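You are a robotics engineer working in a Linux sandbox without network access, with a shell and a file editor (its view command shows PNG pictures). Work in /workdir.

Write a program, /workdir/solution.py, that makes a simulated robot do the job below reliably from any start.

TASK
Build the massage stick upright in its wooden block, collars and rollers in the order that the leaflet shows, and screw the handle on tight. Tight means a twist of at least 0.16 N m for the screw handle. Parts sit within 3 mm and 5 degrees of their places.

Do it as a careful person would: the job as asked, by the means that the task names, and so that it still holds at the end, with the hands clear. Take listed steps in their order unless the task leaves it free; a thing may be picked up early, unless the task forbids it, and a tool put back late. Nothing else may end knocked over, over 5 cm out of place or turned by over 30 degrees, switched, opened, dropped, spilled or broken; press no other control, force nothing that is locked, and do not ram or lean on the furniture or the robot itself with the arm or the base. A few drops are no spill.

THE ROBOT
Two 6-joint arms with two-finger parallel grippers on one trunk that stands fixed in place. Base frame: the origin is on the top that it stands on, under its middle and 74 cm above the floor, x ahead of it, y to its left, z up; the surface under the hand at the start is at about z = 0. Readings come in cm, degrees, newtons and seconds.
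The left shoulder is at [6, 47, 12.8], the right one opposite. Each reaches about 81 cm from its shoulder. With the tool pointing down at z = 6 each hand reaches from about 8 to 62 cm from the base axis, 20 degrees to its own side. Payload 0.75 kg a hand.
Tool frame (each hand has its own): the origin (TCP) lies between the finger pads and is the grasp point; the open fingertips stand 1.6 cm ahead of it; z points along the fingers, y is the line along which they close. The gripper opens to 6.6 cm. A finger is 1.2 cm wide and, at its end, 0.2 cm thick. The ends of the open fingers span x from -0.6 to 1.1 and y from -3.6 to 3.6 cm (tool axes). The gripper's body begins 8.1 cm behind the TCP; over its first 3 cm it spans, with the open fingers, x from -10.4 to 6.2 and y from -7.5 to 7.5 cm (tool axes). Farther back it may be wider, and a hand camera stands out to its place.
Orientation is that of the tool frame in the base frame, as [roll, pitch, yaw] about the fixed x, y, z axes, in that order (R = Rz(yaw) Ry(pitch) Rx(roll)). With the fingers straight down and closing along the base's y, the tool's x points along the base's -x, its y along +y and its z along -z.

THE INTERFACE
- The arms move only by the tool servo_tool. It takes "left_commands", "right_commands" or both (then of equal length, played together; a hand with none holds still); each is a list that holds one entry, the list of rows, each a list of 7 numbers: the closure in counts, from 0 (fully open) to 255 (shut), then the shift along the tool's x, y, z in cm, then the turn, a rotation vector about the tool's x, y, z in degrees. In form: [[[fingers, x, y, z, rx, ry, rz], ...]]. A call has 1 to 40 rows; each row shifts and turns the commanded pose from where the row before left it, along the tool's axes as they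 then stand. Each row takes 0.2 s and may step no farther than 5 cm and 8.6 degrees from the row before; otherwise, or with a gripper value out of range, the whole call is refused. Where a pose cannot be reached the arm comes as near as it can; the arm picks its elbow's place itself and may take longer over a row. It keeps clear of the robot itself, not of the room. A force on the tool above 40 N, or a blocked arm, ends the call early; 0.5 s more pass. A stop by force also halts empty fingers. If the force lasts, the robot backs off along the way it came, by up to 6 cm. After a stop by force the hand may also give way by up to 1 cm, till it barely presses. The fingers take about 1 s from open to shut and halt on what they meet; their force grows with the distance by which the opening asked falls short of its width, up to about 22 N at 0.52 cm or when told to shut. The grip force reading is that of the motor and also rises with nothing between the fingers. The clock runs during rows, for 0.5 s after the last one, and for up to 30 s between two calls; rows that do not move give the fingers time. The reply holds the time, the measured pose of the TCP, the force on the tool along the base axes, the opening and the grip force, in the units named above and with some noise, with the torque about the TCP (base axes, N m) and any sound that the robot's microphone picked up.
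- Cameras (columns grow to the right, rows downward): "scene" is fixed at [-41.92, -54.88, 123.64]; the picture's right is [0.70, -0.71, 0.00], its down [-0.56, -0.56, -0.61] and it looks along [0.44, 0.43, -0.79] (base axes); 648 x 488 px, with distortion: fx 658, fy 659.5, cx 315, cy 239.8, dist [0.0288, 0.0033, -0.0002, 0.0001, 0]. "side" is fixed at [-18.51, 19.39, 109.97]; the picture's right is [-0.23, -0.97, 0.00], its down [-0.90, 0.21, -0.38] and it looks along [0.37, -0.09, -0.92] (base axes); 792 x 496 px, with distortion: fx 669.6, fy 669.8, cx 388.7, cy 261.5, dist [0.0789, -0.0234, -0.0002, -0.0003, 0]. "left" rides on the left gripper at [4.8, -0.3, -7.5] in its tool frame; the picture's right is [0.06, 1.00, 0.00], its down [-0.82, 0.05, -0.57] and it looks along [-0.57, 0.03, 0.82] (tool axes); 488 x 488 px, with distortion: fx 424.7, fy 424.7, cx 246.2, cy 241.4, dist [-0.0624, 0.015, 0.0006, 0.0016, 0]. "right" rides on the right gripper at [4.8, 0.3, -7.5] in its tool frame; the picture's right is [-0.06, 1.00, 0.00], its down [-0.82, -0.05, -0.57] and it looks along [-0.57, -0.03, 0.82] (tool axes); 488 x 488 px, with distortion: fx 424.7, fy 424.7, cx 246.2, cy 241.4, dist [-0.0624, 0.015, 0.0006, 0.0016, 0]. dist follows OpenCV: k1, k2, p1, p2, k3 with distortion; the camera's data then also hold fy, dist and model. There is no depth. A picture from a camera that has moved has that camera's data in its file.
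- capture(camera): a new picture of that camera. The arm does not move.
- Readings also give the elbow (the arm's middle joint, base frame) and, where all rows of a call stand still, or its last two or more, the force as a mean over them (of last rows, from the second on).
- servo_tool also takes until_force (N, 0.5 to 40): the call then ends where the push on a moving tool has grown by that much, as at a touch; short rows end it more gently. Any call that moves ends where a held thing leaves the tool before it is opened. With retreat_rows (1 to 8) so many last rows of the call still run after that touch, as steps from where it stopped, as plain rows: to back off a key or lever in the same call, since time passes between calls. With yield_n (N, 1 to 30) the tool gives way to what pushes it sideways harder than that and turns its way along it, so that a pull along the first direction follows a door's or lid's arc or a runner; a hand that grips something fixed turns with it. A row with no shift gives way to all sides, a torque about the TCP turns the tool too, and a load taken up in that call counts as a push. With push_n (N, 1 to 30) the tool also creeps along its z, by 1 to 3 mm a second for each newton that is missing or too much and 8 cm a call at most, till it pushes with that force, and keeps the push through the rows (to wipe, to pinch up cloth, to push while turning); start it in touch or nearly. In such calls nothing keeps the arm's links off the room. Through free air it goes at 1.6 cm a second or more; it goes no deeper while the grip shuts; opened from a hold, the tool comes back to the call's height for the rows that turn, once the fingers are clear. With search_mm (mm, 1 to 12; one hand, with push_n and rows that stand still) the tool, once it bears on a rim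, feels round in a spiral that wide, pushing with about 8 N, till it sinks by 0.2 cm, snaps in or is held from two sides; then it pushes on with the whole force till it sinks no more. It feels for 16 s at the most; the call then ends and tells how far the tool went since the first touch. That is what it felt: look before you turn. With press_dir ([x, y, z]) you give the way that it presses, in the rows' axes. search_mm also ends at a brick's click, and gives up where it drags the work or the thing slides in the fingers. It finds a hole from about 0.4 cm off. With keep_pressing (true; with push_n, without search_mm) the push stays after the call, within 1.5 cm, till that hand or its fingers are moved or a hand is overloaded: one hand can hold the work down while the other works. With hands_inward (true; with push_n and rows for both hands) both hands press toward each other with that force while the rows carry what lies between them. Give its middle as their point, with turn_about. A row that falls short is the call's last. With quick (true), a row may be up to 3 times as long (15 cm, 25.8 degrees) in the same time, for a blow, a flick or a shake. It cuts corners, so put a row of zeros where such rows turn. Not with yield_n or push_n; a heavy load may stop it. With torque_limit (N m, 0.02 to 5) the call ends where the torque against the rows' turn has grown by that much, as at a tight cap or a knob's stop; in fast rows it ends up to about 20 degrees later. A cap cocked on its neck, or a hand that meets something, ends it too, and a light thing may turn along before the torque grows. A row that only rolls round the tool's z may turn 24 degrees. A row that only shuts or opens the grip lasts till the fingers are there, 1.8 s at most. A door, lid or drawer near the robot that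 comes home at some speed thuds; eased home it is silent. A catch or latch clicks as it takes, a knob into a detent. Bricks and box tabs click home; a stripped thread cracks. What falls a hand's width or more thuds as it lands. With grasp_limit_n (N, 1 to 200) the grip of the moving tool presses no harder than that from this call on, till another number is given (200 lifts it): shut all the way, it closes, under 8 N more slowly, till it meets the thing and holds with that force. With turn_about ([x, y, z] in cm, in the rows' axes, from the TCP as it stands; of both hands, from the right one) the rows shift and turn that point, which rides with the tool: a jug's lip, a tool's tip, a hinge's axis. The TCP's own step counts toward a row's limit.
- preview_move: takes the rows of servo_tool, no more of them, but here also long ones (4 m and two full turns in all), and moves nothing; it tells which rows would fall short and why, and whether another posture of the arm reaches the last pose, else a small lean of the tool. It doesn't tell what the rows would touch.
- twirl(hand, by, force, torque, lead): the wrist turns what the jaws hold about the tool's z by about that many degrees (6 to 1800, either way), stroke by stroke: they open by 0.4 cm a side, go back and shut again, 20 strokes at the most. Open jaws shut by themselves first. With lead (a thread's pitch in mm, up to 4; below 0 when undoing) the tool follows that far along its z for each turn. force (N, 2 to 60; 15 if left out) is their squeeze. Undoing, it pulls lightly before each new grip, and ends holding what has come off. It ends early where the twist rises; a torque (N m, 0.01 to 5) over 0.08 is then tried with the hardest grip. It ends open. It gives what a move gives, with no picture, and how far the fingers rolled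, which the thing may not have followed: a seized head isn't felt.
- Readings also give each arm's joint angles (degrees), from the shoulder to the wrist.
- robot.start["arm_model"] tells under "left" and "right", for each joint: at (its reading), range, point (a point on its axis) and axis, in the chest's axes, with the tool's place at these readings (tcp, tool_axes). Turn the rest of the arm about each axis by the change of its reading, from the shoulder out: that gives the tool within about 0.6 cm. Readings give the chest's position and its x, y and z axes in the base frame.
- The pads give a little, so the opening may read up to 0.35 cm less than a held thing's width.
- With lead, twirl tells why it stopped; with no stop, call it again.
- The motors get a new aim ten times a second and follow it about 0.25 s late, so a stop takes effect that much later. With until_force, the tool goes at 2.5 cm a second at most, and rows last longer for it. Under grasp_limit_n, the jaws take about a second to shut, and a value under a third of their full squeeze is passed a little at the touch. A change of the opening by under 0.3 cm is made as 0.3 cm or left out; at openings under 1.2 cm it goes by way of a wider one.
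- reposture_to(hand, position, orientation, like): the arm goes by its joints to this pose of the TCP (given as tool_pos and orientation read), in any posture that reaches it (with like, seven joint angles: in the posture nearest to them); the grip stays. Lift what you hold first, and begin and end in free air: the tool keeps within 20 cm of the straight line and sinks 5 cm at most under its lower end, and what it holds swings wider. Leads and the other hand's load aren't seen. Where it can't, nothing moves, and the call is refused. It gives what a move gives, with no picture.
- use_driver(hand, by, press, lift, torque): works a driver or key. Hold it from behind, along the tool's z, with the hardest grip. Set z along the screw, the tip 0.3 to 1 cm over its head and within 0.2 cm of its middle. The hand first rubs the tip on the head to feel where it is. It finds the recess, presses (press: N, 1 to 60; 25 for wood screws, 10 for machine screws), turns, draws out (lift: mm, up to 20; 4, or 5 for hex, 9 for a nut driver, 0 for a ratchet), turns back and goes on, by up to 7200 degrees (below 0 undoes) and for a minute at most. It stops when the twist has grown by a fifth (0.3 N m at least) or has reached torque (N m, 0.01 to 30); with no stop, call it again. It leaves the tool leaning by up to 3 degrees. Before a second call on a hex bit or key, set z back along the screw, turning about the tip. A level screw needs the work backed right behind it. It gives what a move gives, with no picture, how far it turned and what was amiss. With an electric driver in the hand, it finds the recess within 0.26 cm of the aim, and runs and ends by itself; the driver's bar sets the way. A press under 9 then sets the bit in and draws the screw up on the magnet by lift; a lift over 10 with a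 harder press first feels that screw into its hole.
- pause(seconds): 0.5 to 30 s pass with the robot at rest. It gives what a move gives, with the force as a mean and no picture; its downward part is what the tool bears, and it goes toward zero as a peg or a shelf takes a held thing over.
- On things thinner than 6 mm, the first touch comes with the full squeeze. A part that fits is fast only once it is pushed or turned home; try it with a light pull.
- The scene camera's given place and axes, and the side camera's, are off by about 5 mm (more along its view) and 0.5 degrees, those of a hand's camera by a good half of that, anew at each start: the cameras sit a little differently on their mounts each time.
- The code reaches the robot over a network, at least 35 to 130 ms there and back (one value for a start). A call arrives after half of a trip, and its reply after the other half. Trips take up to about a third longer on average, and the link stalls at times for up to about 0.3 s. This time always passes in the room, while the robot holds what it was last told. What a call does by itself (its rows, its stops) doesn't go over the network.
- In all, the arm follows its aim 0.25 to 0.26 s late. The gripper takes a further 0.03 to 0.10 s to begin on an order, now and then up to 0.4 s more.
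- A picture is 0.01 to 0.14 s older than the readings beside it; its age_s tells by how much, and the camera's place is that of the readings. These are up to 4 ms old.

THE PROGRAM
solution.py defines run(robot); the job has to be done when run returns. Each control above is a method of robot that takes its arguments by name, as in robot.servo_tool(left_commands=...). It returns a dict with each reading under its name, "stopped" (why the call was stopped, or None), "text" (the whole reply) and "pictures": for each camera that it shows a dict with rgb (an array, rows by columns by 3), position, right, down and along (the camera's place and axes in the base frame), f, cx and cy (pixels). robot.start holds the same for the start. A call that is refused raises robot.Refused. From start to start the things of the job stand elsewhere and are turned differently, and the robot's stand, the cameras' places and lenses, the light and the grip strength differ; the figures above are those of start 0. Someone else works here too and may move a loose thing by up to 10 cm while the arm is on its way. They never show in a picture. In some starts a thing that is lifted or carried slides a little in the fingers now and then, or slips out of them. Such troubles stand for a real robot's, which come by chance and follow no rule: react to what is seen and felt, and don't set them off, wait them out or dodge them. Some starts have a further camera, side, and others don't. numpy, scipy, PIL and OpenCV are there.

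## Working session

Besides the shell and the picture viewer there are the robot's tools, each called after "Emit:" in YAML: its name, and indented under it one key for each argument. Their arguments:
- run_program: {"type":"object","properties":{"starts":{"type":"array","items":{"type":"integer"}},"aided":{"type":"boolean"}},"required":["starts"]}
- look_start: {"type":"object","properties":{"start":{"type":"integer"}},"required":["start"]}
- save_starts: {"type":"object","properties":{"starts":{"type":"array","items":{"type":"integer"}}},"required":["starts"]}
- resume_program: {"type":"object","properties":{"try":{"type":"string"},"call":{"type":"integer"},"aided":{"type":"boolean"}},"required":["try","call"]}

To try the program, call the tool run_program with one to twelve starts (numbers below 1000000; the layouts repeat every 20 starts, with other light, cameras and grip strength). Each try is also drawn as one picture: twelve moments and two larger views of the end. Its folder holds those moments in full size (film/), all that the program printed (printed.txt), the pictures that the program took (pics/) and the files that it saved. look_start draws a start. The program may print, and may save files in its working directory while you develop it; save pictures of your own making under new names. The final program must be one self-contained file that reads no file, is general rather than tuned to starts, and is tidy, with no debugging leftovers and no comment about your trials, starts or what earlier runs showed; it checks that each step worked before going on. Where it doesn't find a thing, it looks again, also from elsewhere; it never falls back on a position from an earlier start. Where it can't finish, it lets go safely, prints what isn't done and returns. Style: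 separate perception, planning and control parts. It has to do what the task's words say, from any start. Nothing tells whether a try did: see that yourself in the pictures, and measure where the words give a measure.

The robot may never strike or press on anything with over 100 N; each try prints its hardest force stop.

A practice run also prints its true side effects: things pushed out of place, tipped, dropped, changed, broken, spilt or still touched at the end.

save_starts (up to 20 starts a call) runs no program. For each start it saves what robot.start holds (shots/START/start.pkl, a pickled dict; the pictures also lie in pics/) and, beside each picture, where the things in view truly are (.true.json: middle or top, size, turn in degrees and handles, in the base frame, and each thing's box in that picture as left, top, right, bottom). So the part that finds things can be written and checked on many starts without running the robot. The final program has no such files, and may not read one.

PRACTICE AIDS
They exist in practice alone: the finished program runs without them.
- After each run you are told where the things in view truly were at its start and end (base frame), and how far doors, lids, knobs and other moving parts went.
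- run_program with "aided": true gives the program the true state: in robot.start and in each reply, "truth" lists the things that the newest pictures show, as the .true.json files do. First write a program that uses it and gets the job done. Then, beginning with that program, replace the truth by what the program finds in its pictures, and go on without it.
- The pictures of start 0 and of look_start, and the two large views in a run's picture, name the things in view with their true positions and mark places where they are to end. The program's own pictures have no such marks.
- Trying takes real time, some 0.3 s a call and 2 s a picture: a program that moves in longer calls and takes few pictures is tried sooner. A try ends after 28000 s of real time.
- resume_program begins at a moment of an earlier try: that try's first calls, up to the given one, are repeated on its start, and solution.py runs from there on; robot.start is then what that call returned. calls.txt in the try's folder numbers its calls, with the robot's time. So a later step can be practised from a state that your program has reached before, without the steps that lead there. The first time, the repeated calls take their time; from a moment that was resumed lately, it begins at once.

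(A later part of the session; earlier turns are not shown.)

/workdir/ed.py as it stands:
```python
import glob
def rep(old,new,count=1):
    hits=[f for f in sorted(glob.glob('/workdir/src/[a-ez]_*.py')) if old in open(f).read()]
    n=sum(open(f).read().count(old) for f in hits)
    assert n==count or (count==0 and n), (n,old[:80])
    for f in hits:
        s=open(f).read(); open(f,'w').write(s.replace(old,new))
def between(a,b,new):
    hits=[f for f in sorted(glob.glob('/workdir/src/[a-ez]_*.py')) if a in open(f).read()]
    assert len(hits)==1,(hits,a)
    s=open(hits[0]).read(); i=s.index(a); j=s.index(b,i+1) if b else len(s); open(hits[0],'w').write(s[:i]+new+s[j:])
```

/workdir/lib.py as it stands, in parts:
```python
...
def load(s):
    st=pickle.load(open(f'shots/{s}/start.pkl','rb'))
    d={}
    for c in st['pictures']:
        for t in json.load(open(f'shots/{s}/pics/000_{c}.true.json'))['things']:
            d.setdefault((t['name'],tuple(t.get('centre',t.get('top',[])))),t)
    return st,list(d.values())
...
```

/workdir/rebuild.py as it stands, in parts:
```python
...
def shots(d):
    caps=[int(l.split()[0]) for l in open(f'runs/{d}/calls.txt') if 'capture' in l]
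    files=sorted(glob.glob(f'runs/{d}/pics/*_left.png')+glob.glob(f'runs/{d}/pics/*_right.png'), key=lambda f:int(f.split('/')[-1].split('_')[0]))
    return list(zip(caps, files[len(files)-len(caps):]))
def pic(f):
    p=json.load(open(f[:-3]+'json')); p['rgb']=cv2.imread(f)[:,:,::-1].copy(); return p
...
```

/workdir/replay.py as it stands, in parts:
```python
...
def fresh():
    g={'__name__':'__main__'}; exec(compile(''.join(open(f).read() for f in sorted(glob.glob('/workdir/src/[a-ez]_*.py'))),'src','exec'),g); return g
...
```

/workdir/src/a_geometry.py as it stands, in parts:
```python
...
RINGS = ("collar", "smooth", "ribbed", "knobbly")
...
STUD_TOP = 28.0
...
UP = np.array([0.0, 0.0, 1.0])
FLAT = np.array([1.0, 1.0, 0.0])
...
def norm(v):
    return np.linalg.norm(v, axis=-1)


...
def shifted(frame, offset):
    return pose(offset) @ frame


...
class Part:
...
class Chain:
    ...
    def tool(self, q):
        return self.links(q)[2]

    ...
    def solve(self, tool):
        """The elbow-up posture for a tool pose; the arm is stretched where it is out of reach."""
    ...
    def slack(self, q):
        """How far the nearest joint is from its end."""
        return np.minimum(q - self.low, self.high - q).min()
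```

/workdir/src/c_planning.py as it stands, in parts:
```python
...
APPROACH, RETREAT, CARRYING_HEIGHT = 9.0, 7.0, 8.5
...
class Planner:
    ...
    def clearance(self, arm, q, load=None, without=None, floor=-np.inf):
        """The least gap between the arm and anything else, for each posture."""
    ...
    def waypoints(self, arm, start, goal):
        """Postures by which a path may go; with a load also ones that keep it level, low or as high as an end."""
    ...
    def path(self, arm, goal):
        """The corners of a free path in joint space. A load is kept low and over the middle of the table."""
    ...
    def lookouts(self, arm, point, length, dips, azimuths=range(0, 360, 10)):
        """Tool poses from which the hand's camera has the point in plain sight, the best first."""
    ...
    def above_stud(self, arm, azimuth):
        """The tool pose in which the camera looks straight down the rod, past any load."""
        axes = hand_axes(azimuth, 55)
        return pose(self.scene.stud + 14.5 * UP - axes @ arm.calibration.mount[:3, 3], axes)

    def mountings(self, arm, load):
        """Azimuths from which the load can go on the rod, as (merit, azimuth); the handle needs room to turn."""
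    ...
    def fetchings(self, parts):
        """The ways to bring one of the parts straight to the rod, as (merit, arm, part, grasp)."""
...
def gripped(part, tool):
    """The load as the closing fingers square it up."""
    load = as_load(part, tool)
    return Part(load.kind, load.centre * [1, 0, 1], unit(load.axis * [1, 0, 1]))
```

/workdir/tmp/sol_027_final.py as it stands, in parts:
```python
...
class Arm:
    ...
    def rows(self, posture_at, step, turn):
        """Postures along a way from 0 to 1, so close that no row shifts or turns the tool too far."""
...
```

```bash
cd /workdir && cat > tmp/h7.py <<'EOF'
import sys,time; sys.path.insert(0,'/workdir')
from rebuild import *
from lib import load
np.set_printoptions(suppress=True,precision=1,linewidth=200)
G=fresh(); G['seen_view']=lambda v:None; G['log']=lambda *a:None; globals().update({k:G[k] for k in 'Part towards UP FLAT distance norm shifted gripped'.split()})
res=[]
for d in ('026_start56','026_start60','027_start63','027_start67'):
    D=pickle.load(open(f'tmp/det_{d}.pkl','rb')); st,T=load(d.split('start')[1]); S=shots(d)
    class R:
        start=st
        class Refused(Exception): pass
        def capture(s,camera): return {'pictures':{camera:pic(S[camera=='right'][1])}}
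    j=G['Job'](R()); sc=j.scene; sc.foot=Part('foot',D['foot'],UP); sc.plate=D['plate']; sc.leaflet=D['leaflet']; sc.stud=D['foot']*FLAT+28*UP; sc.mapped=True
    G['Arm'].posture=property(lambda s:s.q)
    parts=[Part(next(k for k in G['RINGS'] if k in t['name']),np.array(t['centre']),UP) for t in T if 'roller' in t['name'] or 'collar' in t['name']]
    for p in parts:
        for a in j.arms: a.q=np.array([-30*np.sign(a.chain.shoulder[1]),-22,85,0,100,0.])
        sc.parts=parts; _,a,_,g=j.planner.fetchings([p])[0]; sc.parts=[o for o in parts if o is not p]
        a.load=gripped(p,g); a.q=a.chain.solve(shifted(g,6*UP)); az=j.planner.mountings(a,a.load)[0][1]
        t=time.time(); c=j.planner.path(a,a.chain.solve(j.planner.above_stud(a,az))); t=time.time()-t
        P=np.array([q for x,y in zip(c,c[1:]) for q in a.rows(lambda t:x+t*(y-x),3.0,7.5)]); F=a.chain.tool(P)
        sl=np.degrees(np.arcsin(norm((F[:,:3,:3]@a.load.axis)*FLAT))); z=F[:,2,3]; m=(z>11)&(z<32)
        res.append((len(P),len(c),t,np.sum((z>12)&(sl>8)),sl[m].mean(),F[:,0,3][z>12].min())); a.load=None
        if len(sys.argv)>1 and len(res)%8==1: print(np.c_[F[:,:3,3],sl].T)
res=np.array(res); print('rows corners time risky-rows slant-on-rise xmin'); print(res.mean(0)); print(res.max(0))
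EOF
OMP_NUM_THREADS=1 python3 tmp/h7.py; cat > tmp/e5.py <<'EOF'
import sys; sys.path.insert(0,'/workdir')
from ed import rep, between
rep('''        return np.min([gaps.min(1), table, upper_arm.min(1), forearm], 0)
''','''        ahead = arm.chain.tool(q)[:, 0, 3]
        return np.min([gaps.min(1), table, upper_arm.min(1), forearm, ahead - REARMOST, FOREMOST - ahead], 0)
''')
rep('''APPROACH, RETREAT, CARRYING_HEIGHT = 9.0, 7.0, 8.5
''','''APPROACH, RETREAT, CARRYING_HEIGHT = 9.0, 7.0, 8.5
REARMOST, MIDWAY, FOREMOST = -17.0, 21.0, 54.0
''')
rep('''def cheapest_route(''','''def hazard(tool, load):
    """The cost of moving through tool poses. A load is best kept low, level and over the middle of the table."""
    x, z = tool[..., 0, 3], tool[..., 2, 3]
    slant = norm(tool[..., :2, :3] @ load.axis) * (load.kind in RINGS)
    return 1 + 0.045 * np.maximum(z - CARRYING_HEIGHT, 1) * np.maximum(np.abs(x - MIDWAY), 6) * (1 + 12 * slant)


def cheapest_route(''')
between('''    def path(self, arm, goal):''','''    def lookouts(''','''    def path(self, arm, goal):
        """The corners of a free path in joint space."""
        chain, ends = arm.chain, np.array([arm.posture, goal])
        floor = 0.0 if self.scene.mapped else STUD_TOP
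        levers = np.radians([40, 45, 35, 15, 18, 6])
        end_gaps = self.clearance(arm, ends, arm.load, floor=floor) - 0.3

        def free(q):
            wanted = np.minimum(3.0, (end_gaps + 0.15 * norm((q[:, None] - ends) * levers)).min(1))
            return self.clearance(arm, q, arm.load, floor=floor) > wanted

        def passable(a, b):
            return free(np.linspace(nodes[a], nodes[b], int(length[a, b] / 1.5))).all()

        nodes = self.waypoints(arm, *ends)
        nodes = np.vstack([ends, nodes[free(nodes) & [chain.slack(q) > 8 for q in nodes]]])
        length, weight = norm((nodes[:, None] - nodes) * levers) + 3.0, 1.0
        if arm.load:
            weight = hazard(chain.tool(0.79 * nodes[:, None] + 0.21 * nodes), arm.load)
        return nodes[cheapest_route(length * (weight + np.transpose(weight)), passable)]

''')
EOF
python3 tmp/e5.py; OMP_NUM_THREADS=1 python3 tmp/h7.py v
```

```text
rows corners time risky-rows slant-on-rise xmin
[25.53  4.19  0.53 13.66 16.17 12.15]
[45.    7.    2.76 21.   33.83 16.18]
[[29.56 28.69 27.79 27.57 27.27 26.88 26.4  25.83 25.17 24.43 23.6  22.69 21.7  20.63 19.27 17.89 16.54 15.24 14.02 12.92 11.94]
 [-1.61 -0.31  1.03  1.74  2.6   3.61  4.77  6.07  7.51  9.07 10.77 12.58 14.51 16.54 14.74 13.07 11.53 10.14  8.87  7.74  6.73]
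 [ 7.88  8.2   8.5  11.18 13.83 16.43 18.97 21.44 23.83 26.13 28.32 30.41 32.36 34.19 33.93 33.78 33.73 33.77 33.88 34.03 34.19]
 [ 0.5   0.49  0.    0.16  0.3   0.41  0.49  0.54  0.55  0.52  0.46  0.35  0.2   0.    4.06  8.24 12.47 16.71 20.92 25.03 29.  ]]
[[ 36.72  34.22  31.65  29.03  26.37  23.7   21.03  21.08  21.06  20.96  20.78  20.54  20.22  19.85  19.42  18.94  18.4   17.58  16.68  15.71  14.71  13.68  12.64  11.62]
 [-12.6  -11.18  -9.98  -8.98  -8.2   -7.63  -7.28  -6.63  -6.12  -5.77  -5.58  -5.54  -5.67  -5.97  -6.43  -7.05  -7.84  -5.26  -2.77  -0.37   1.91   4.08   6.13   8.06]
 [  7.76   7.95   8.11   8.25   8.36   8.44   8.5   10.99  13.53  16.11  18.72  21.34  23.97  26.59  29.19  31.77  34.3   34.14  34.06  34.03  34.06  34.12  34.2   34.3 ]
 [  0.13   0.21   0.25   0.24   0.2    0.12   0.     0.49   0.92   1.26   1.51   1.64   1.65   1.5    1.19   0.69   0.     4.32   8.6   12.83  17.    21.1   25.1   29.  ]]
[[ 33.55  32.02  30.47  28.88  28.62  28.23  27.7   27.03  26.24  25.3   24.24  23.04  21.72  22.26  22.77  23.24  23.65  24.01  24.31  24.55  24.72  24.81  24.83  22.7   20.56  18.44  16.35  14.33
   12.4   10.57]
 [-23.76 -22.41 -21.12 -19.9  -17.51 -15.1  -12.69 -10.28  -7.89  -5.52  -3.2   -0.92   1.3    1.31   1.16   0.84   0.37  -0.26  -1.04  -1.97  -3.05  -4.27  -5.63  -4.1   -2.71  -1.45  -0.31   0.71
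    1.62   2.45]
 [  7.73   7.95   8.2    8.5    8.23   8.03   7.9    7.84   7.84   7.91   8.05   8.24   8.5   11.13  13.78  16.42  19.06  21.69  24.29  26.86  29.38  31.86  34.28  33.95  33.74  33.65  33.67  33.8
   34.    34.28]
 [  0.55   0.74   0.55   0.     2.01   3.54   4.57   5.08   5.09   4.57   3.54   2.01   0.     0.15   0.26   0.33   0.38   0.41   0.42   0.4    0.33   0.2    0.     3.7    7.61  11.69  15.9   20.22
   24.6   29.  ]]
[[  7.9   10.17  12.53  14.97  17.48  20.05  22.67  23.24  23.58  23.69  23.55  23.16  22.53  21.64  21.4   21.14  20.87  20.57  20.26  19.94  19.59  19.23  18.85  18.46  17.24  15.92  14.52  13.03
   11.48]
 [-11.09 -10.14  -9.34  -8.7   -8.22  -7.92  -7.79  -4.98  -2.11   0.79   3.69   6.58   9.43  12.21  11.89  11.42  10.81  10.05   9.16   8.12   6.96   5.67   4.26   2.73   5.07   7.3    9.4   11.37
   13.21]
 [  7.6    7.76   7.92   8.07   8.22   8.36   8.5    8.36   8.26   8.2    8.2    8.25   8.35   8.5   11.3   14.08  16.81  19.49  22.12  24.69  27.2   29.64  32.01  34.3   34.2   34.16  34.17  34.22
   34.3 ]
 [  0.05   0.09   0.11   0.11   0.09   0.05   0.     1.47   2.46   2.97   2.97   2.48   1.48   0.     0.33   0.56   0.7    0.76   0.74   0.67   0.54   0.38   0.2    0.     3.82   7.63  11.43  15.22
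   19.  ]]
rows corners time risky-rows slant-on-rise xmin
[26.44  4.41  0.44  4.97  1.23 12.4 ]
[40.    7.    1.81 12.   12.71 16.18]
```

```bash
cd /workdir && ls && wc -l src/*.py && cat build.sh && cat src/e_task.py
```

```text
base.py
build.sh
chk_survey.py
ed.py
exp.py
kin.py
lib.py
pics
pv.py
rebuild.py
replay.py
runs
shots
show.py
solution.py
src
start0
sv.py
tmp
zoom.py
   235 src/a_geometry.py
   538 src/b_perception.py
   404 src/c_planning.py
   176 src/d_control.py
   544 src/e_task.py
   213 src/p0.py
   114 src/z_dev.py
  2224 total
#!/bin/sh
cd /workdir
if [ "$1" = final ]; then cat src/[a-e]_*.py | grep -v '#D$' > solution.py; else cat src/[a-e]_*.py src/z_dev.py > solution.py; fi


# ======================================================================================
# The job
# ======================================================================================

# Where the right hand looks over the table from, as x, y, azimuth and tilt; the left mirrors it.
SURVEY = [(26, -32, 5, 35), (18, -26, -10, 60), (18, -14, 20, 65), (14, -10, 60, 25), (22, -2, 100, 50),
          (26, -12, 140, 20), (9, -6, 120, 35), (9, -26, 150, 30), (12, -18, 200, 10)]
SURVEY_HEIGHT = 36.0


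class Job:
    """The steps of the job. Each one names the step to go on with as soon as it cannot be repeated."""

    def __init__(self, robot):
        link = Link(robot)
        self.arms = [Arm(link, side) for side in ("left", "right")]
        self.scene = Scene([arm.chain.shoulder for arm in self.arms])
        self.planner = Planner(self.scene, self.arms)
        self.step, self.arm = self.survey, self.arms[0]
        self.order, self.failures = [], []
        self.tours = self.line_ups = self.azimuth = self.turned = 0
        self.threaded, self.twist = False, Twist()

    @property
    def helper(self):
        return self.planner.other(self.arm)

    @property
    def missing(self):
        return self.order[len(self.scene.stack):]

    @property
    def lacking(self):
        """Whether a part that is missing from the rod has not been found on the table."""
        return any(len(self.scene.loose(kind)) < self.missing.count(kind) for kind in self.missing)

    @property
    def mount(self):
        return self.seat_handle if self.missing == ["handle"] else self.thread

    # ---------------------------------------------------------------- getting about

    def nearest_first(self, point):
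        return sorted(self.arms, key=lambda arm: norm(arm.chain.shoulder - point))

    def at_stud(self, arm):
        if not arm.load:
            return False
        offset = arm.load.moved(arm.tool).mouth - self.scene.stud
        return norm(offset * FLAT) < 1.5 and offset[2] < 2.2

    def lift_off(self, arm):
        """Takes a load that is on the rod's tip, or just over it, straight up and clear."""
        for _ in range(4):
            if self.at_stud(arm):
                arm.line(shifted(arm.tool, 3 * UP))

    def travel(self, arm, goal):
        for _ in range(2):
            arm.sweep(self.planner.path(arm, arm.chain.solve(goal)))
            log('    travel', arm.side, goal[:3, 3], arm.chain.solve(goal).round(), 'miss', arm.miss(goal))  #D
            if norm(arm.miss(goal)) < 3.0:
                return
        raise Setback(f"the {arm.side} arm did not get where it was sent")

    def park(self, arm):
        posture = np.array([-30 * np.sign(arm.chain.shoulder[1]), -22, 85, 0, 100, 0.0])
        if np.abs(arm.posture - posture).max() > 8:
            self.travel(arm, arm.chain.tool(posture))

    # ---------------------------------------------------------------- looking

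    def look(self, arm):
        picture = arm.picture()
        view = arm.view(picture)
        parts = self.scene.take_in(view)
        arm.calibration.note(arm.read_at(picture), view, parts)
        return view

    def tour(self):
        """Pictures of the whole table, taken from above everything on it, from other places each time."""
        pictures, shift = [], (0, 2, -2, 4)[self.tours % 4]
        self.tours, self.scene.mapped = self.tours + 1, False
        for arm in self.arms:
            self.park(self.planner.other(arm))
            side, height = -np.sign(arm.chain.shoulder[1]), SURVEY_HEIGHT + 2 * bool(arm.load)
            for x, y, azimuth, tilt in SURVEY:
                tool = pose([x + shift, side * y, height], hand_axes(side * (azimuth + 3 * shift), tilt))
                if self.planner.ranked(arm, [[tool]], arm.load, spare=1.0):
                    self.travel(arm, tool)
                    pictures.append((arm, arm.picture()))
        return pictures

    def calibrate(self, pictures):
        for arm in self.arms:
            own = [picture for taker, picture in pictures if taker is arm]
            arm.wood = wood_colour(own)
            views = [arm.view(picture) for picture in own]
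            arm.calibration.set_tips(views[0].rays(find_fingertips(views)) @ views[0].frame[:3, :3])
            for picture in own:
                view = arm.view(picture)
                arm.calibration.note(arm.read_at(picture), view, find_parts(view, RINGS, 0.15))
        calibrate([arm.calibration for arm in self.arms], (0, 4, 2.5, 1.2))

    def map_out(self, views):
        scene, spots = self.scene, grid(np.arange(-5, 50, 0.8), np.arange(-45, 45, 0.8), [0])
        foot = find_foot(views, spots[distance(scene.fixtures + easel(scene.leaflet), spots) > 4], scene.stack_top)
        if foot is None:
            raise Setback("the block is not in sight")
        scene.foot, scene.plate, scene.stud = foot, find_plate(views, foot), foot.centre * FLAT + STUD_TOP * UP
        scene.parts, scene.mapped = [], True
        for view in views:
            scene.take_in(view)
        check_scene(scene)  #D

    def survey(self):
        for arm in self.arms:
            arm.rise(SURVEY_HEIGHT)
        pictures = self.tour()
        self.calibrate(pictures)
        views = [arm.view(picture) for arm, picture in pictures]
        self.scene.leaflet = find_leaflet(views, grid(range(10, 60, 3), range(-51, 52, 3), range(120, 241, 10)))
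        if self.scene.leaflet is None:
            raise Setback("the leaflet is not in sight")
        self.map_out(views)
        self.order, self.step = self.read_order(views), self.thread
        log('ORDER', ''.join(k[0] for k in self.order))  #D

    def resurvey(self):
        self.map_out([arm.view(picture) for arm, picture in self.tour()])
        self.step = self.mount

    def read_order(self, views):
        """Reads the leaflet's panels, and goes closer to those that have not been seen well."""
        scene, eyes = self.scene, []
        for _ in range(12):
            place = scene.leaflet
            rollers = [read_roller(views, place, middle) for middle in ROLLER_PANELS]
            wanted = [DISC] if disc_merit(views, place) < 0.35 else ROLLER_PANELS[[not kind for kind in rollers]]
            if not len(wanted):
                return ["collar"] + rollers + ["collar", "handle"]
            point, azimuths = page_points(place, wanted)[0], place[2] + np.arange(140, 221, 20)
            lookouts = [(arm, tool) for arm in self.nearest_first(point)
                        for tool in self.planner.lookouts(arm, point, 36, (35, 55), azimuths)
                        if all(norm(tool[:3, 3] - eye) > 3 for eye in eyes)]
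            for arm, tool in lookouts[:1]:
                eyes.append(tool[:3, 3])
                self.travel(arm, tool)
                views.append(self.look(arm))
                better = find_leaflet(views, place + grid(range(-4, 5, 2), range(-12, 13, 2), (-6, 0, 6)))
                scene.leaflet = place if better is None else better
        raise Setback("the leaflet could not be read")

    def watch(self, arm, point, length, dips):
        """Views of a point from up to three sides, each taken only when it is asked for."""
        eyes = []
        for tool in self.planner.lookouts(arm, point, length, dips):
            eye = carry(tool, arm.calibration.mount[:3, 3])
            if len(eyes) < 3 and all(norm(eye - other) > 5 for other in eyes):
                eyes.append(eye)
                with suppress(NoWay):
                    self.travel(arm, tool)
                    yield self.look(arm)

    def views_of(self, spot, length):
        return (view for arm in self.nearest_first(spot) for view in self.watch(arm, spot, length, (55, 75)))

    def look_again(self):
        """While parts are lacking, goes over those that are not sure, and forgets them if they do not show again."""
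        scene = self.scene
        for part in sorted(scene.parts, key=lambda part: -part.quality):
            views = itertools.islice(self.views_of(part.centre, 33), 3)
            while self.lacking and part in scene.parts and not part.sure:
                log('  AGAIN', part)  #D
                if not next(views, None):
                    scene.parts.remove(part)
                    log('  FORGOT', part)  #D

    def search(self):
        """Looks over the table, outwards from the working hand, till no part is lacking."""
        spots = self.planner.search_spots()
        spots = spots[np.argsort(norm(spots - self.arm.tool[:3, 3]))]
        self.look_again()
        while len(spots) and self.lacking:
            view = next(self.views_of(spots[0], 40), None)
            log('  search', spots[0], len(spots), [part.kind + '?' * (not part.sure) for part in self.scene.parts])  #D
            spots = spots[1:][~self.scene.shows(view, spots)[1:]] if view else spots[1:]
            self.look_again()

    # ---------------------------------------------------------------- taking a part

    def pick(self, arm, part, grasp):
        self.arm, part.sure = arm, False
        self.failures.append(grasp)
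        self.travel(arm, backed(grasp, APPROACH))
        for standoff in (APPROACH, 3.0):
            arm.settle(backed(grasp, standoff), 0.15 * standoff)
            view = self.look(arm)
            fit = fit_part(view, part, UP)
            centre = view.on_level(unit(fit.centre - view.position), part.centre[2])
            log('    pick', fit, centre - part.centre)  #D
            if fit.quality < 0.6 or norm(centre - part.centre) > 1.2 or norm(fit.centre - centre) > 1.5:
                self.scene.parts = [other for other in self.scene.parts if other is not part]
                raise Setback(f"the {part.kind} is no longer where it was")
            if standoff == APPROACH and self.scene.contradicts(part):
                raise Setback(f"the {part.kind} does not lie as it seemed to")
            grasp = shifted(pivoted(grasp, swing(part.axis * FLAT, fit.axis * FLAT), part.centre), centre - part.centre)
            part = Part(part.kind, centre, fit.axis)
            if not self.planner.ranked(arm, [[backed(grasp, 3.0), grasp]], without=part, least=0.0, spare=1.0):
                raise Setback(f"there is no room to take the {part.kind} that way")
        arm.closure = closure_for(opening(part.kind))
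        if arm.creep(grasp, grasp[:3, 2], 0.7, 2.5) < 0.6:
            arm.grip(SHUT)
        log('    grip', arm.reading('grip_width'))  #D
        if not arm.grips(part.kind):
            arm.grip(0)
            arm.line(backed(arm.tool, APPROACH))
            self.look(arm)
            raise Setback(f"the fingers missed the {part.kind}")
        self.failures.pop()
        self.scene.parts = [other for other in self.scene.parts if norm(other.centre - part.centre) > 2.0]
        arm.load = gripped(part, arm.tool)
        arm.line(shifted(arm.tool, 6 * UP))

    def put_down(self, arm):
        tool = next(filter(self.untried, self.planner.set_downs(arm, arm.load)), None)
        if tool is None:
            raise Setback(f"there is no room to put the {arm.load.kind} down")
        self.failures.append(tool)
        self.travel(arm, shifted(tool, 6 * UP))
        arm.settle(shifted(tool, 2.5 * UP), 0.5)
        arm.creep(tool, -UP, 0.5)
        self.failures.pop()
        self.scene.parts.append(arm.load.moved(tool).settled())
        self.release(arm)
        self.look(arm)

    @staticmethod
    def release(arm):
        arm.grip(0)
        arm.load = None
        arm.line(backed(arm.tool, RETREAT))

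    def untried(self, tool):
        return all(np.abs((tool - other) * [5, 5, 5, 1]).max() > 1.2 for other in self.failures)

    def fetch(self, kind):
        """Gets a part of that kind into a hand that can mount it. One that lies badly is laid better first."""
        for _ in range(2):
            for _, arm, part, grasp in self.planner.fetchings(self.scene.loose(kind)):
                if self.untried(grasp) and arm.admits(grasp):
                    log('  fetch', arm.side, part, _)  #D
                    self.pick(arm, part, grasp)
                    return
            for arm in self.arms:
                self.park(arm)
        ways = [(merit, arm, part, grasp) for arm in self.arms for part in self.scene.loose(kind)
                for merit, grasp in self.planner.grasps(arm, part, for_mounting=False)]
        for _, arm, part, grasp in best_first(ways):
            if self.untried(grasp) and arm.admits(grasp):
                self.pick(arm, part, grasp)
                self.put_down(arm)
                raise Setback(f"the {kind} had to be laid elsewhere")
        self.failures = []
        self.scene.doubt(kind)
        raise Setback(f"no {kind} is in sight and in reach")

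    def take_next(self):
        """Gets the next part into a hand. One that has failed to go on a few times is taken afresh."""
        if self.arm.load and (self.line_ups >= 3 or not self.planner.mountings(self.arm, self.arm.load)):
            self.put_down(self.arm)
        if not self.arm.load:
            self.line_ups = 0
            self.search()
            self.fetch(self.missing[0])

    # ---------------------------------------------------------------- the rings

    def check_load(self, picture, over_wood=True):
        """Measures where the load sits in the fingers. Only against wood does it have to stand out."""
        arm, view = self.arm, self.arm.view(picture, past_load=False)
        load = arm.load.moved(view.tool)
        fit = fit_load(view, load)
        log('    load', fit.moved(np.linalg.inv(view.tool)), 'was', arm.load.centre, truth_error(fit))  #D
        if not arm.grips(load.kind) or (over_wood and fit.quality < 0.45):
            raise Setback(f"the {load.kind} does not sit well in the fingers")
        if over_wood or fit.quality > 0.6:
            arm.load = as_load(fit, view.tool)
            if norm(np.cross(fit.axis, load.axis)) > 0.22:
                raise Setback(f"the {load.kind} has swung in the fingers")

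    def sight_stud(self):
        """Looks straight down the rod and notes where its tip is."""
        arm, scene = self.arm, self.scene
        self.travel(arm, self.planner.above_stud(arm, self.azimuth))
        for tolerance, aside in ((0.6, 0.7), (0.3, 0.8), (0.2, 1.2)):
            arm.settle(self.planner.above_stud(arm, self.azimuth), tolerance)
            picture = arm.picture()
            self.check_load(picture)
            view = arm.view(picture)
            stud = find_stud(view, scene.stud)
            if stud is None:
                break
            scene.move_stud(stud)
            if norm((stud - view.position) * FLAT) < aside:
                return
        self.step = self.resurvey
        raise Setback("the rod's tip is not in sight")

    def line_up(self):
        """Brings the load just over the rod's tip, from above, so that the joints lag as they will lower down."""
        arm, planner = self.arm, self.planner
        self.line_ups += 1
        self.check_load(arm.picture(), over_wood=False)
        mountings = planner.mountings(arm, arm.load)
        if not mountings:
            raise Setback("the rod is out of reach")
        self.azimuth = mountings[3 * (self.line_ups - 1) % len(mountings)][1]
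        self.sight_stud()
        arm.settle(planner.over_rod(arm.load, self.azimuth, STUD_TOP + 3.0), 0.6)
        arm.creep(planner.over_rod(arm.load, self.azimuth, STUD_TOP + 1.4), -UP, 0.5, 2.0)
        self.check_load(arm.picture())
        arm.creep(planner.over_rod(arm.load, self.azimuth, STUD_TOP + 0.6), -UP, 0.3)
        goal = planner.over_rod(arm.load, self.azimuth, max(arm.load.moved(arm.tool).mouth[2], STUD_TOP + 0.4))
        arm.settle(goal, 0.1 if arm.load.kind == "handle" else 0.18, 8)

    def thread(self):
        """Lowers the next ring over the rod's tip and lets it slide down."""
        self.take_next()
        arm, scene, kind = self.arm, self.scene, self.missing[0]
        self.threaded = False
        try:
            self.line_up()
            height = max(scene.stack_top + 0.5, STUD_TOP - 4)
            height += arm.creep(self.planner.over_rod(arm.load, self.azimuth, height), -scene.rod_axis, 0.5)
            if height > STUD_TOP - 1.5:
                raise Setback(f"the {kind} did not go onto the rod")
            self.threaded = arm.grips(kind)
        finally:
            if self.threaded or (not arm.grips(kind) and norm((arm.tool[:3, 3] - scene.stud) * FLAT) < 10):
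                self.step = self.confirm
        self.release(arm)

    def confirm(self):
        """Checks that the ring that left the hand lies on the stack, or at least went down the rod and nowhere else."""
        scene, kind = self.scene, self.missing[0]
        calibrate([arm.calibration for arm in self.arms], (1.0,))
        place = Part(kind, scene.on_rod(scene.stack_top + HALF[kind]), scene.rod_axis)
        below = scene.stack[-1] if scene.stack else "foot"
        if not any(lies_on_stack(view, place, below) for view in self.watch(self.arm, place.centre, 28, (40,))):
            scene.doubt(kind)
            self.search()
            if not self.threaded or len(scene.loose(kind)) >= self.missing.count(kind):
                self.step = self.thread
                raise Setback(f"the {kind} is not on the rod")
        scene.stack.append(kind)
        log('ON', kind)  #D
        self.step = self.mount

    # ---------------------------------------------------------------- the handle

    @property
    def collar_top(self):
        return STACK_FOOT + sum(2 * HALF[kind] for kind in self.order[:-1])

    def measure_gap(self):
        """The gap under the handle as the helping hand sees it, or None if there is no handle on the rod."""
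        top = self.scene.on_rod(self.collar_top)
        gaps = (handle_gap(view, top) for view in self.watch(self.helper, top + UP, 20, (29,)))
        return next((gap for gap in gaps if gap is not None), None)

    def lower_handle(self):
        """Presses the handle onto the stud. The helper's view and the hand's height must both bear that out."""
        arm = self.arm
        self.line_up()
        log('   over', truth_of('screw handle'), truth_of('rod'))  #D
        arm.creep(self.planner.over_rod(arm.load, self.azimuth, STUD_TOP - 1.8), -self.scene.rod_axis, 0.25, 1.2)
        gap = self.measure_gap()
        log('   GAP', gap, arm.load.moved(arm.tool).mouth, truth_of('screw handle'))  #D
        if gap is None or not arm.grips("handle"):
            raise Setback("the handle is not over the stud")
        slide = self.collar_top + gap - arm.load.moved(arm.tool).mouth[2]
        if abs(slide) > 0.7:
            arm.load = arm.load.moved(pose(np.clip(slide, -BULGE, BULGE) * arm.load.axis))
            raise Setback("the handle has slid in the fingers")
        if gap > GAP_SEATED + 0.22:
            raise Setback("the handle did not go onto the stud")

    def hold_rod(self):
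        helper = self.helper
        for before, at in self.planner.holds(helper)[:1]:
            self.travel(helper, before)
            helper.settle(before, 0.5)
            view = helper.view(helper.picture())  #D
            log('    foot', fit_part(view, self.scene.foot), self.scene.foot)  #D
            helper.creep(at, at[:3, 2], 1.2, 2.0)
            helper.grip(SHUT)
        if not helper.grips("foot"):
            raise Setback("the rod could not be held")

    def seat_handle(self):
        """Sets the handle on the stud and starts its thread."""
        self.take_next()
        arm, scene, planner = self.arm, self.scene, self.planner
        try:
            self.lower_handle()
        except Setback:
            if self.at_stud(arm) and not arm.grips("handle"):
                scene.stack.append("handle")
                arm.load, self.step = None, self.inspect
            raise
        handle = arm.load.moved(arm.tool)
        scene.stack.append("handle")
        load, arm.load, self.step = arm.load, None, self.screw
        last = planner.stroke(arm, load, self.azimuth)[1]
        arm.arc(planner.over_rod(load, last, handle.mouth[2]), handle.mouth, 4.0)
        self.hold_rod()
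        self.twist.note(self.torques())
        self.swing_back(planner.over_rod(load, self.azimuth, handle.mouth[2]), handle.mouth)
        self.release(arm)

    def swing_back(self, tool, centre):
        """Opens the fingers and takes them round the handle."""
        self.arm.grip(closure_for(opening("handle")))
        self.arm.expect_free(self.arm.arc(tool, centre, 8.0))

    def torques(self):
        """What each of the two wrists feels against the screwing."""
        return np.array([self.arm.reading("wrist_torque")[2], -self.helper.reading("wrist_torque")[2]])

    def regrip(self, tool):
        """Takes the handle on the rod, near that pose. Gives the handle's middle as it was seen."""
        arm = self.arm
        arm.settle(tool, 0.6)
        view, expected = arm.view(arm.picture()), TURNING_GRIP.moved(tool)
        handle = fit_part(view, expected, basis(UP).T[:2])
        log('    regrip', handle, handle.centre - expected.centre, truth_of('screw handle'), truth_of('rod'), truth_of('block'))  #D
        offset = handle.centre - expected.centre
        offset *= FLAT * (handle.quality > 0.6 and norm(offset) < 1.5)
        arm.settle(shifted(tool, offset), 0.25, 2)
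        arm.grip(SHUT)
        if not (arm.grips("handle") and self.helper.grips("foot")):
            raise Setback("a hand has lost the stick")
        return expected.centre + offset

    def turn(self, centre, azimuth, last):
        """One stroke, in small steps once the handle bears."""
        arm = self.arm
        while azimuth > last + 4 and self.turning:
            if self.twist.bearing:
                aim, centre = azimuth - 3, carry(arm.tool, TURNING_GRIP.centre)
                stopped = arm.arc(pivoted(arm.tool, about(2, -3), centre), centre, 3.5)
            else:
                aim, pace = last, 7.0 if self.turned < 0.8 * THREAD else 3.5
                stopped = arm.arc(self.planner.turning(last), centre, pace, torque_limit=Twist.LASTING)
            self.twist.note(self.torques(), stopped)
            reached = aim + (heading(arm.tool[:3, 2]) - aim + 180) % 360 - 180
            self.turned, azimuth = self.turned + max(azimuth - reached, 10), reached

    @property
    def turning(self):
        return not self.twist.tight and self.turned < 1.6 * THREAD

    def screw(self):
        """Turns the handle stroke by stroke against the helping hand."""
        arm, planner, azimuth = self.arm, self.planner, self.azimuth
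        self.step, self.turned, self.twist.felt = self.inspect, 0.0, []
        if not self.helper.grips("foot"):
            self.hold_rod()
        first, last = planner.stroke(arm, TURNING_GRIP, azimuth)
        log('STROKE', first, last)  #D
        self.travel(arm, backed(planner.turning(azimuth), RETREAT))
        while self.turning:
            centre = self.regrip(planner.turning(azimuth))
            self.turn(centre, azimuth, last)
            azimuth = first if self.turning else self.azimuth
            self.swing_back(planner.turning(azimuth), centre)
        log('TURNED', self.turned, self.twist.tight)  #D
        self.release(arm)
        self.release(self.helper)

    def inspect(self):
        """Checks that the handle is tight and all the way down."""
        gap = self.measure_gap()
        log('GAP', gap, truth_of('screw handle'), truth_of('rod'))  #D
        if gap is None:
            self.scene.stack.pop()
            self.step = self.seat_handle
            raise Setback("the handle has come off")
        if not self.twist.tight or gap > GAP_HOME + 0.35:
            self.step = self.screw
            raise Setback("the handle is not screwed home")
        self.step = None

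    # ---------------------------------------------------------------- the whole

    def free_hands(self):
        """Opens a hand that has lost its load, and takes the hands off the stick."""
        for arm in (self.arm, self.helper):
            if arm.load and not arm.grips(arm.load.kind):
                arm.load = None
                arm.grip(0)
            elif arm.closure and not arm.load:
                self.release(arm)
            self.lift_off(arm)

    def build(self):
        setbacks = {}
        while self.step:
            try:
                self.step()
            except Setback as setback:
                log('SETBACK', setback)  #D
                stage = len(self.missing)
                setbacks[stage] = setbacks.get(stage, 0) + 1
                if setbacks[stage] > (15 if self.order else 3):
                    raise
                print(f"Trying again: {setback}.")
                with suppress(Setback):
                    self.free_hands()

    def withdraw(self):
        """Lays down what the hands still hold and takes them clear."""
        with suppress(Setback):
            self.free_hands()
        for _ in range(3):
            with suppress(Setback):
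                if self.arm.load:
                    self.put_down(self.arm)
        for arm in self.arms:
            with suppress(Setback):
                self.park(arm)


def run(robot):
    job = Job(robot)
    try:
        job.build()
        print(f"Built: {', '.join(job.scene.stack)}. The handle is tight, at {job.twist.lasting:.2f} N m.")
    except Setback as setback:
        print(f"Not done: {setback}. On the rod: {', '.join(job.scene.stack) or 'nothing'}. The handle is not tight.")
    job.withdraw()
```

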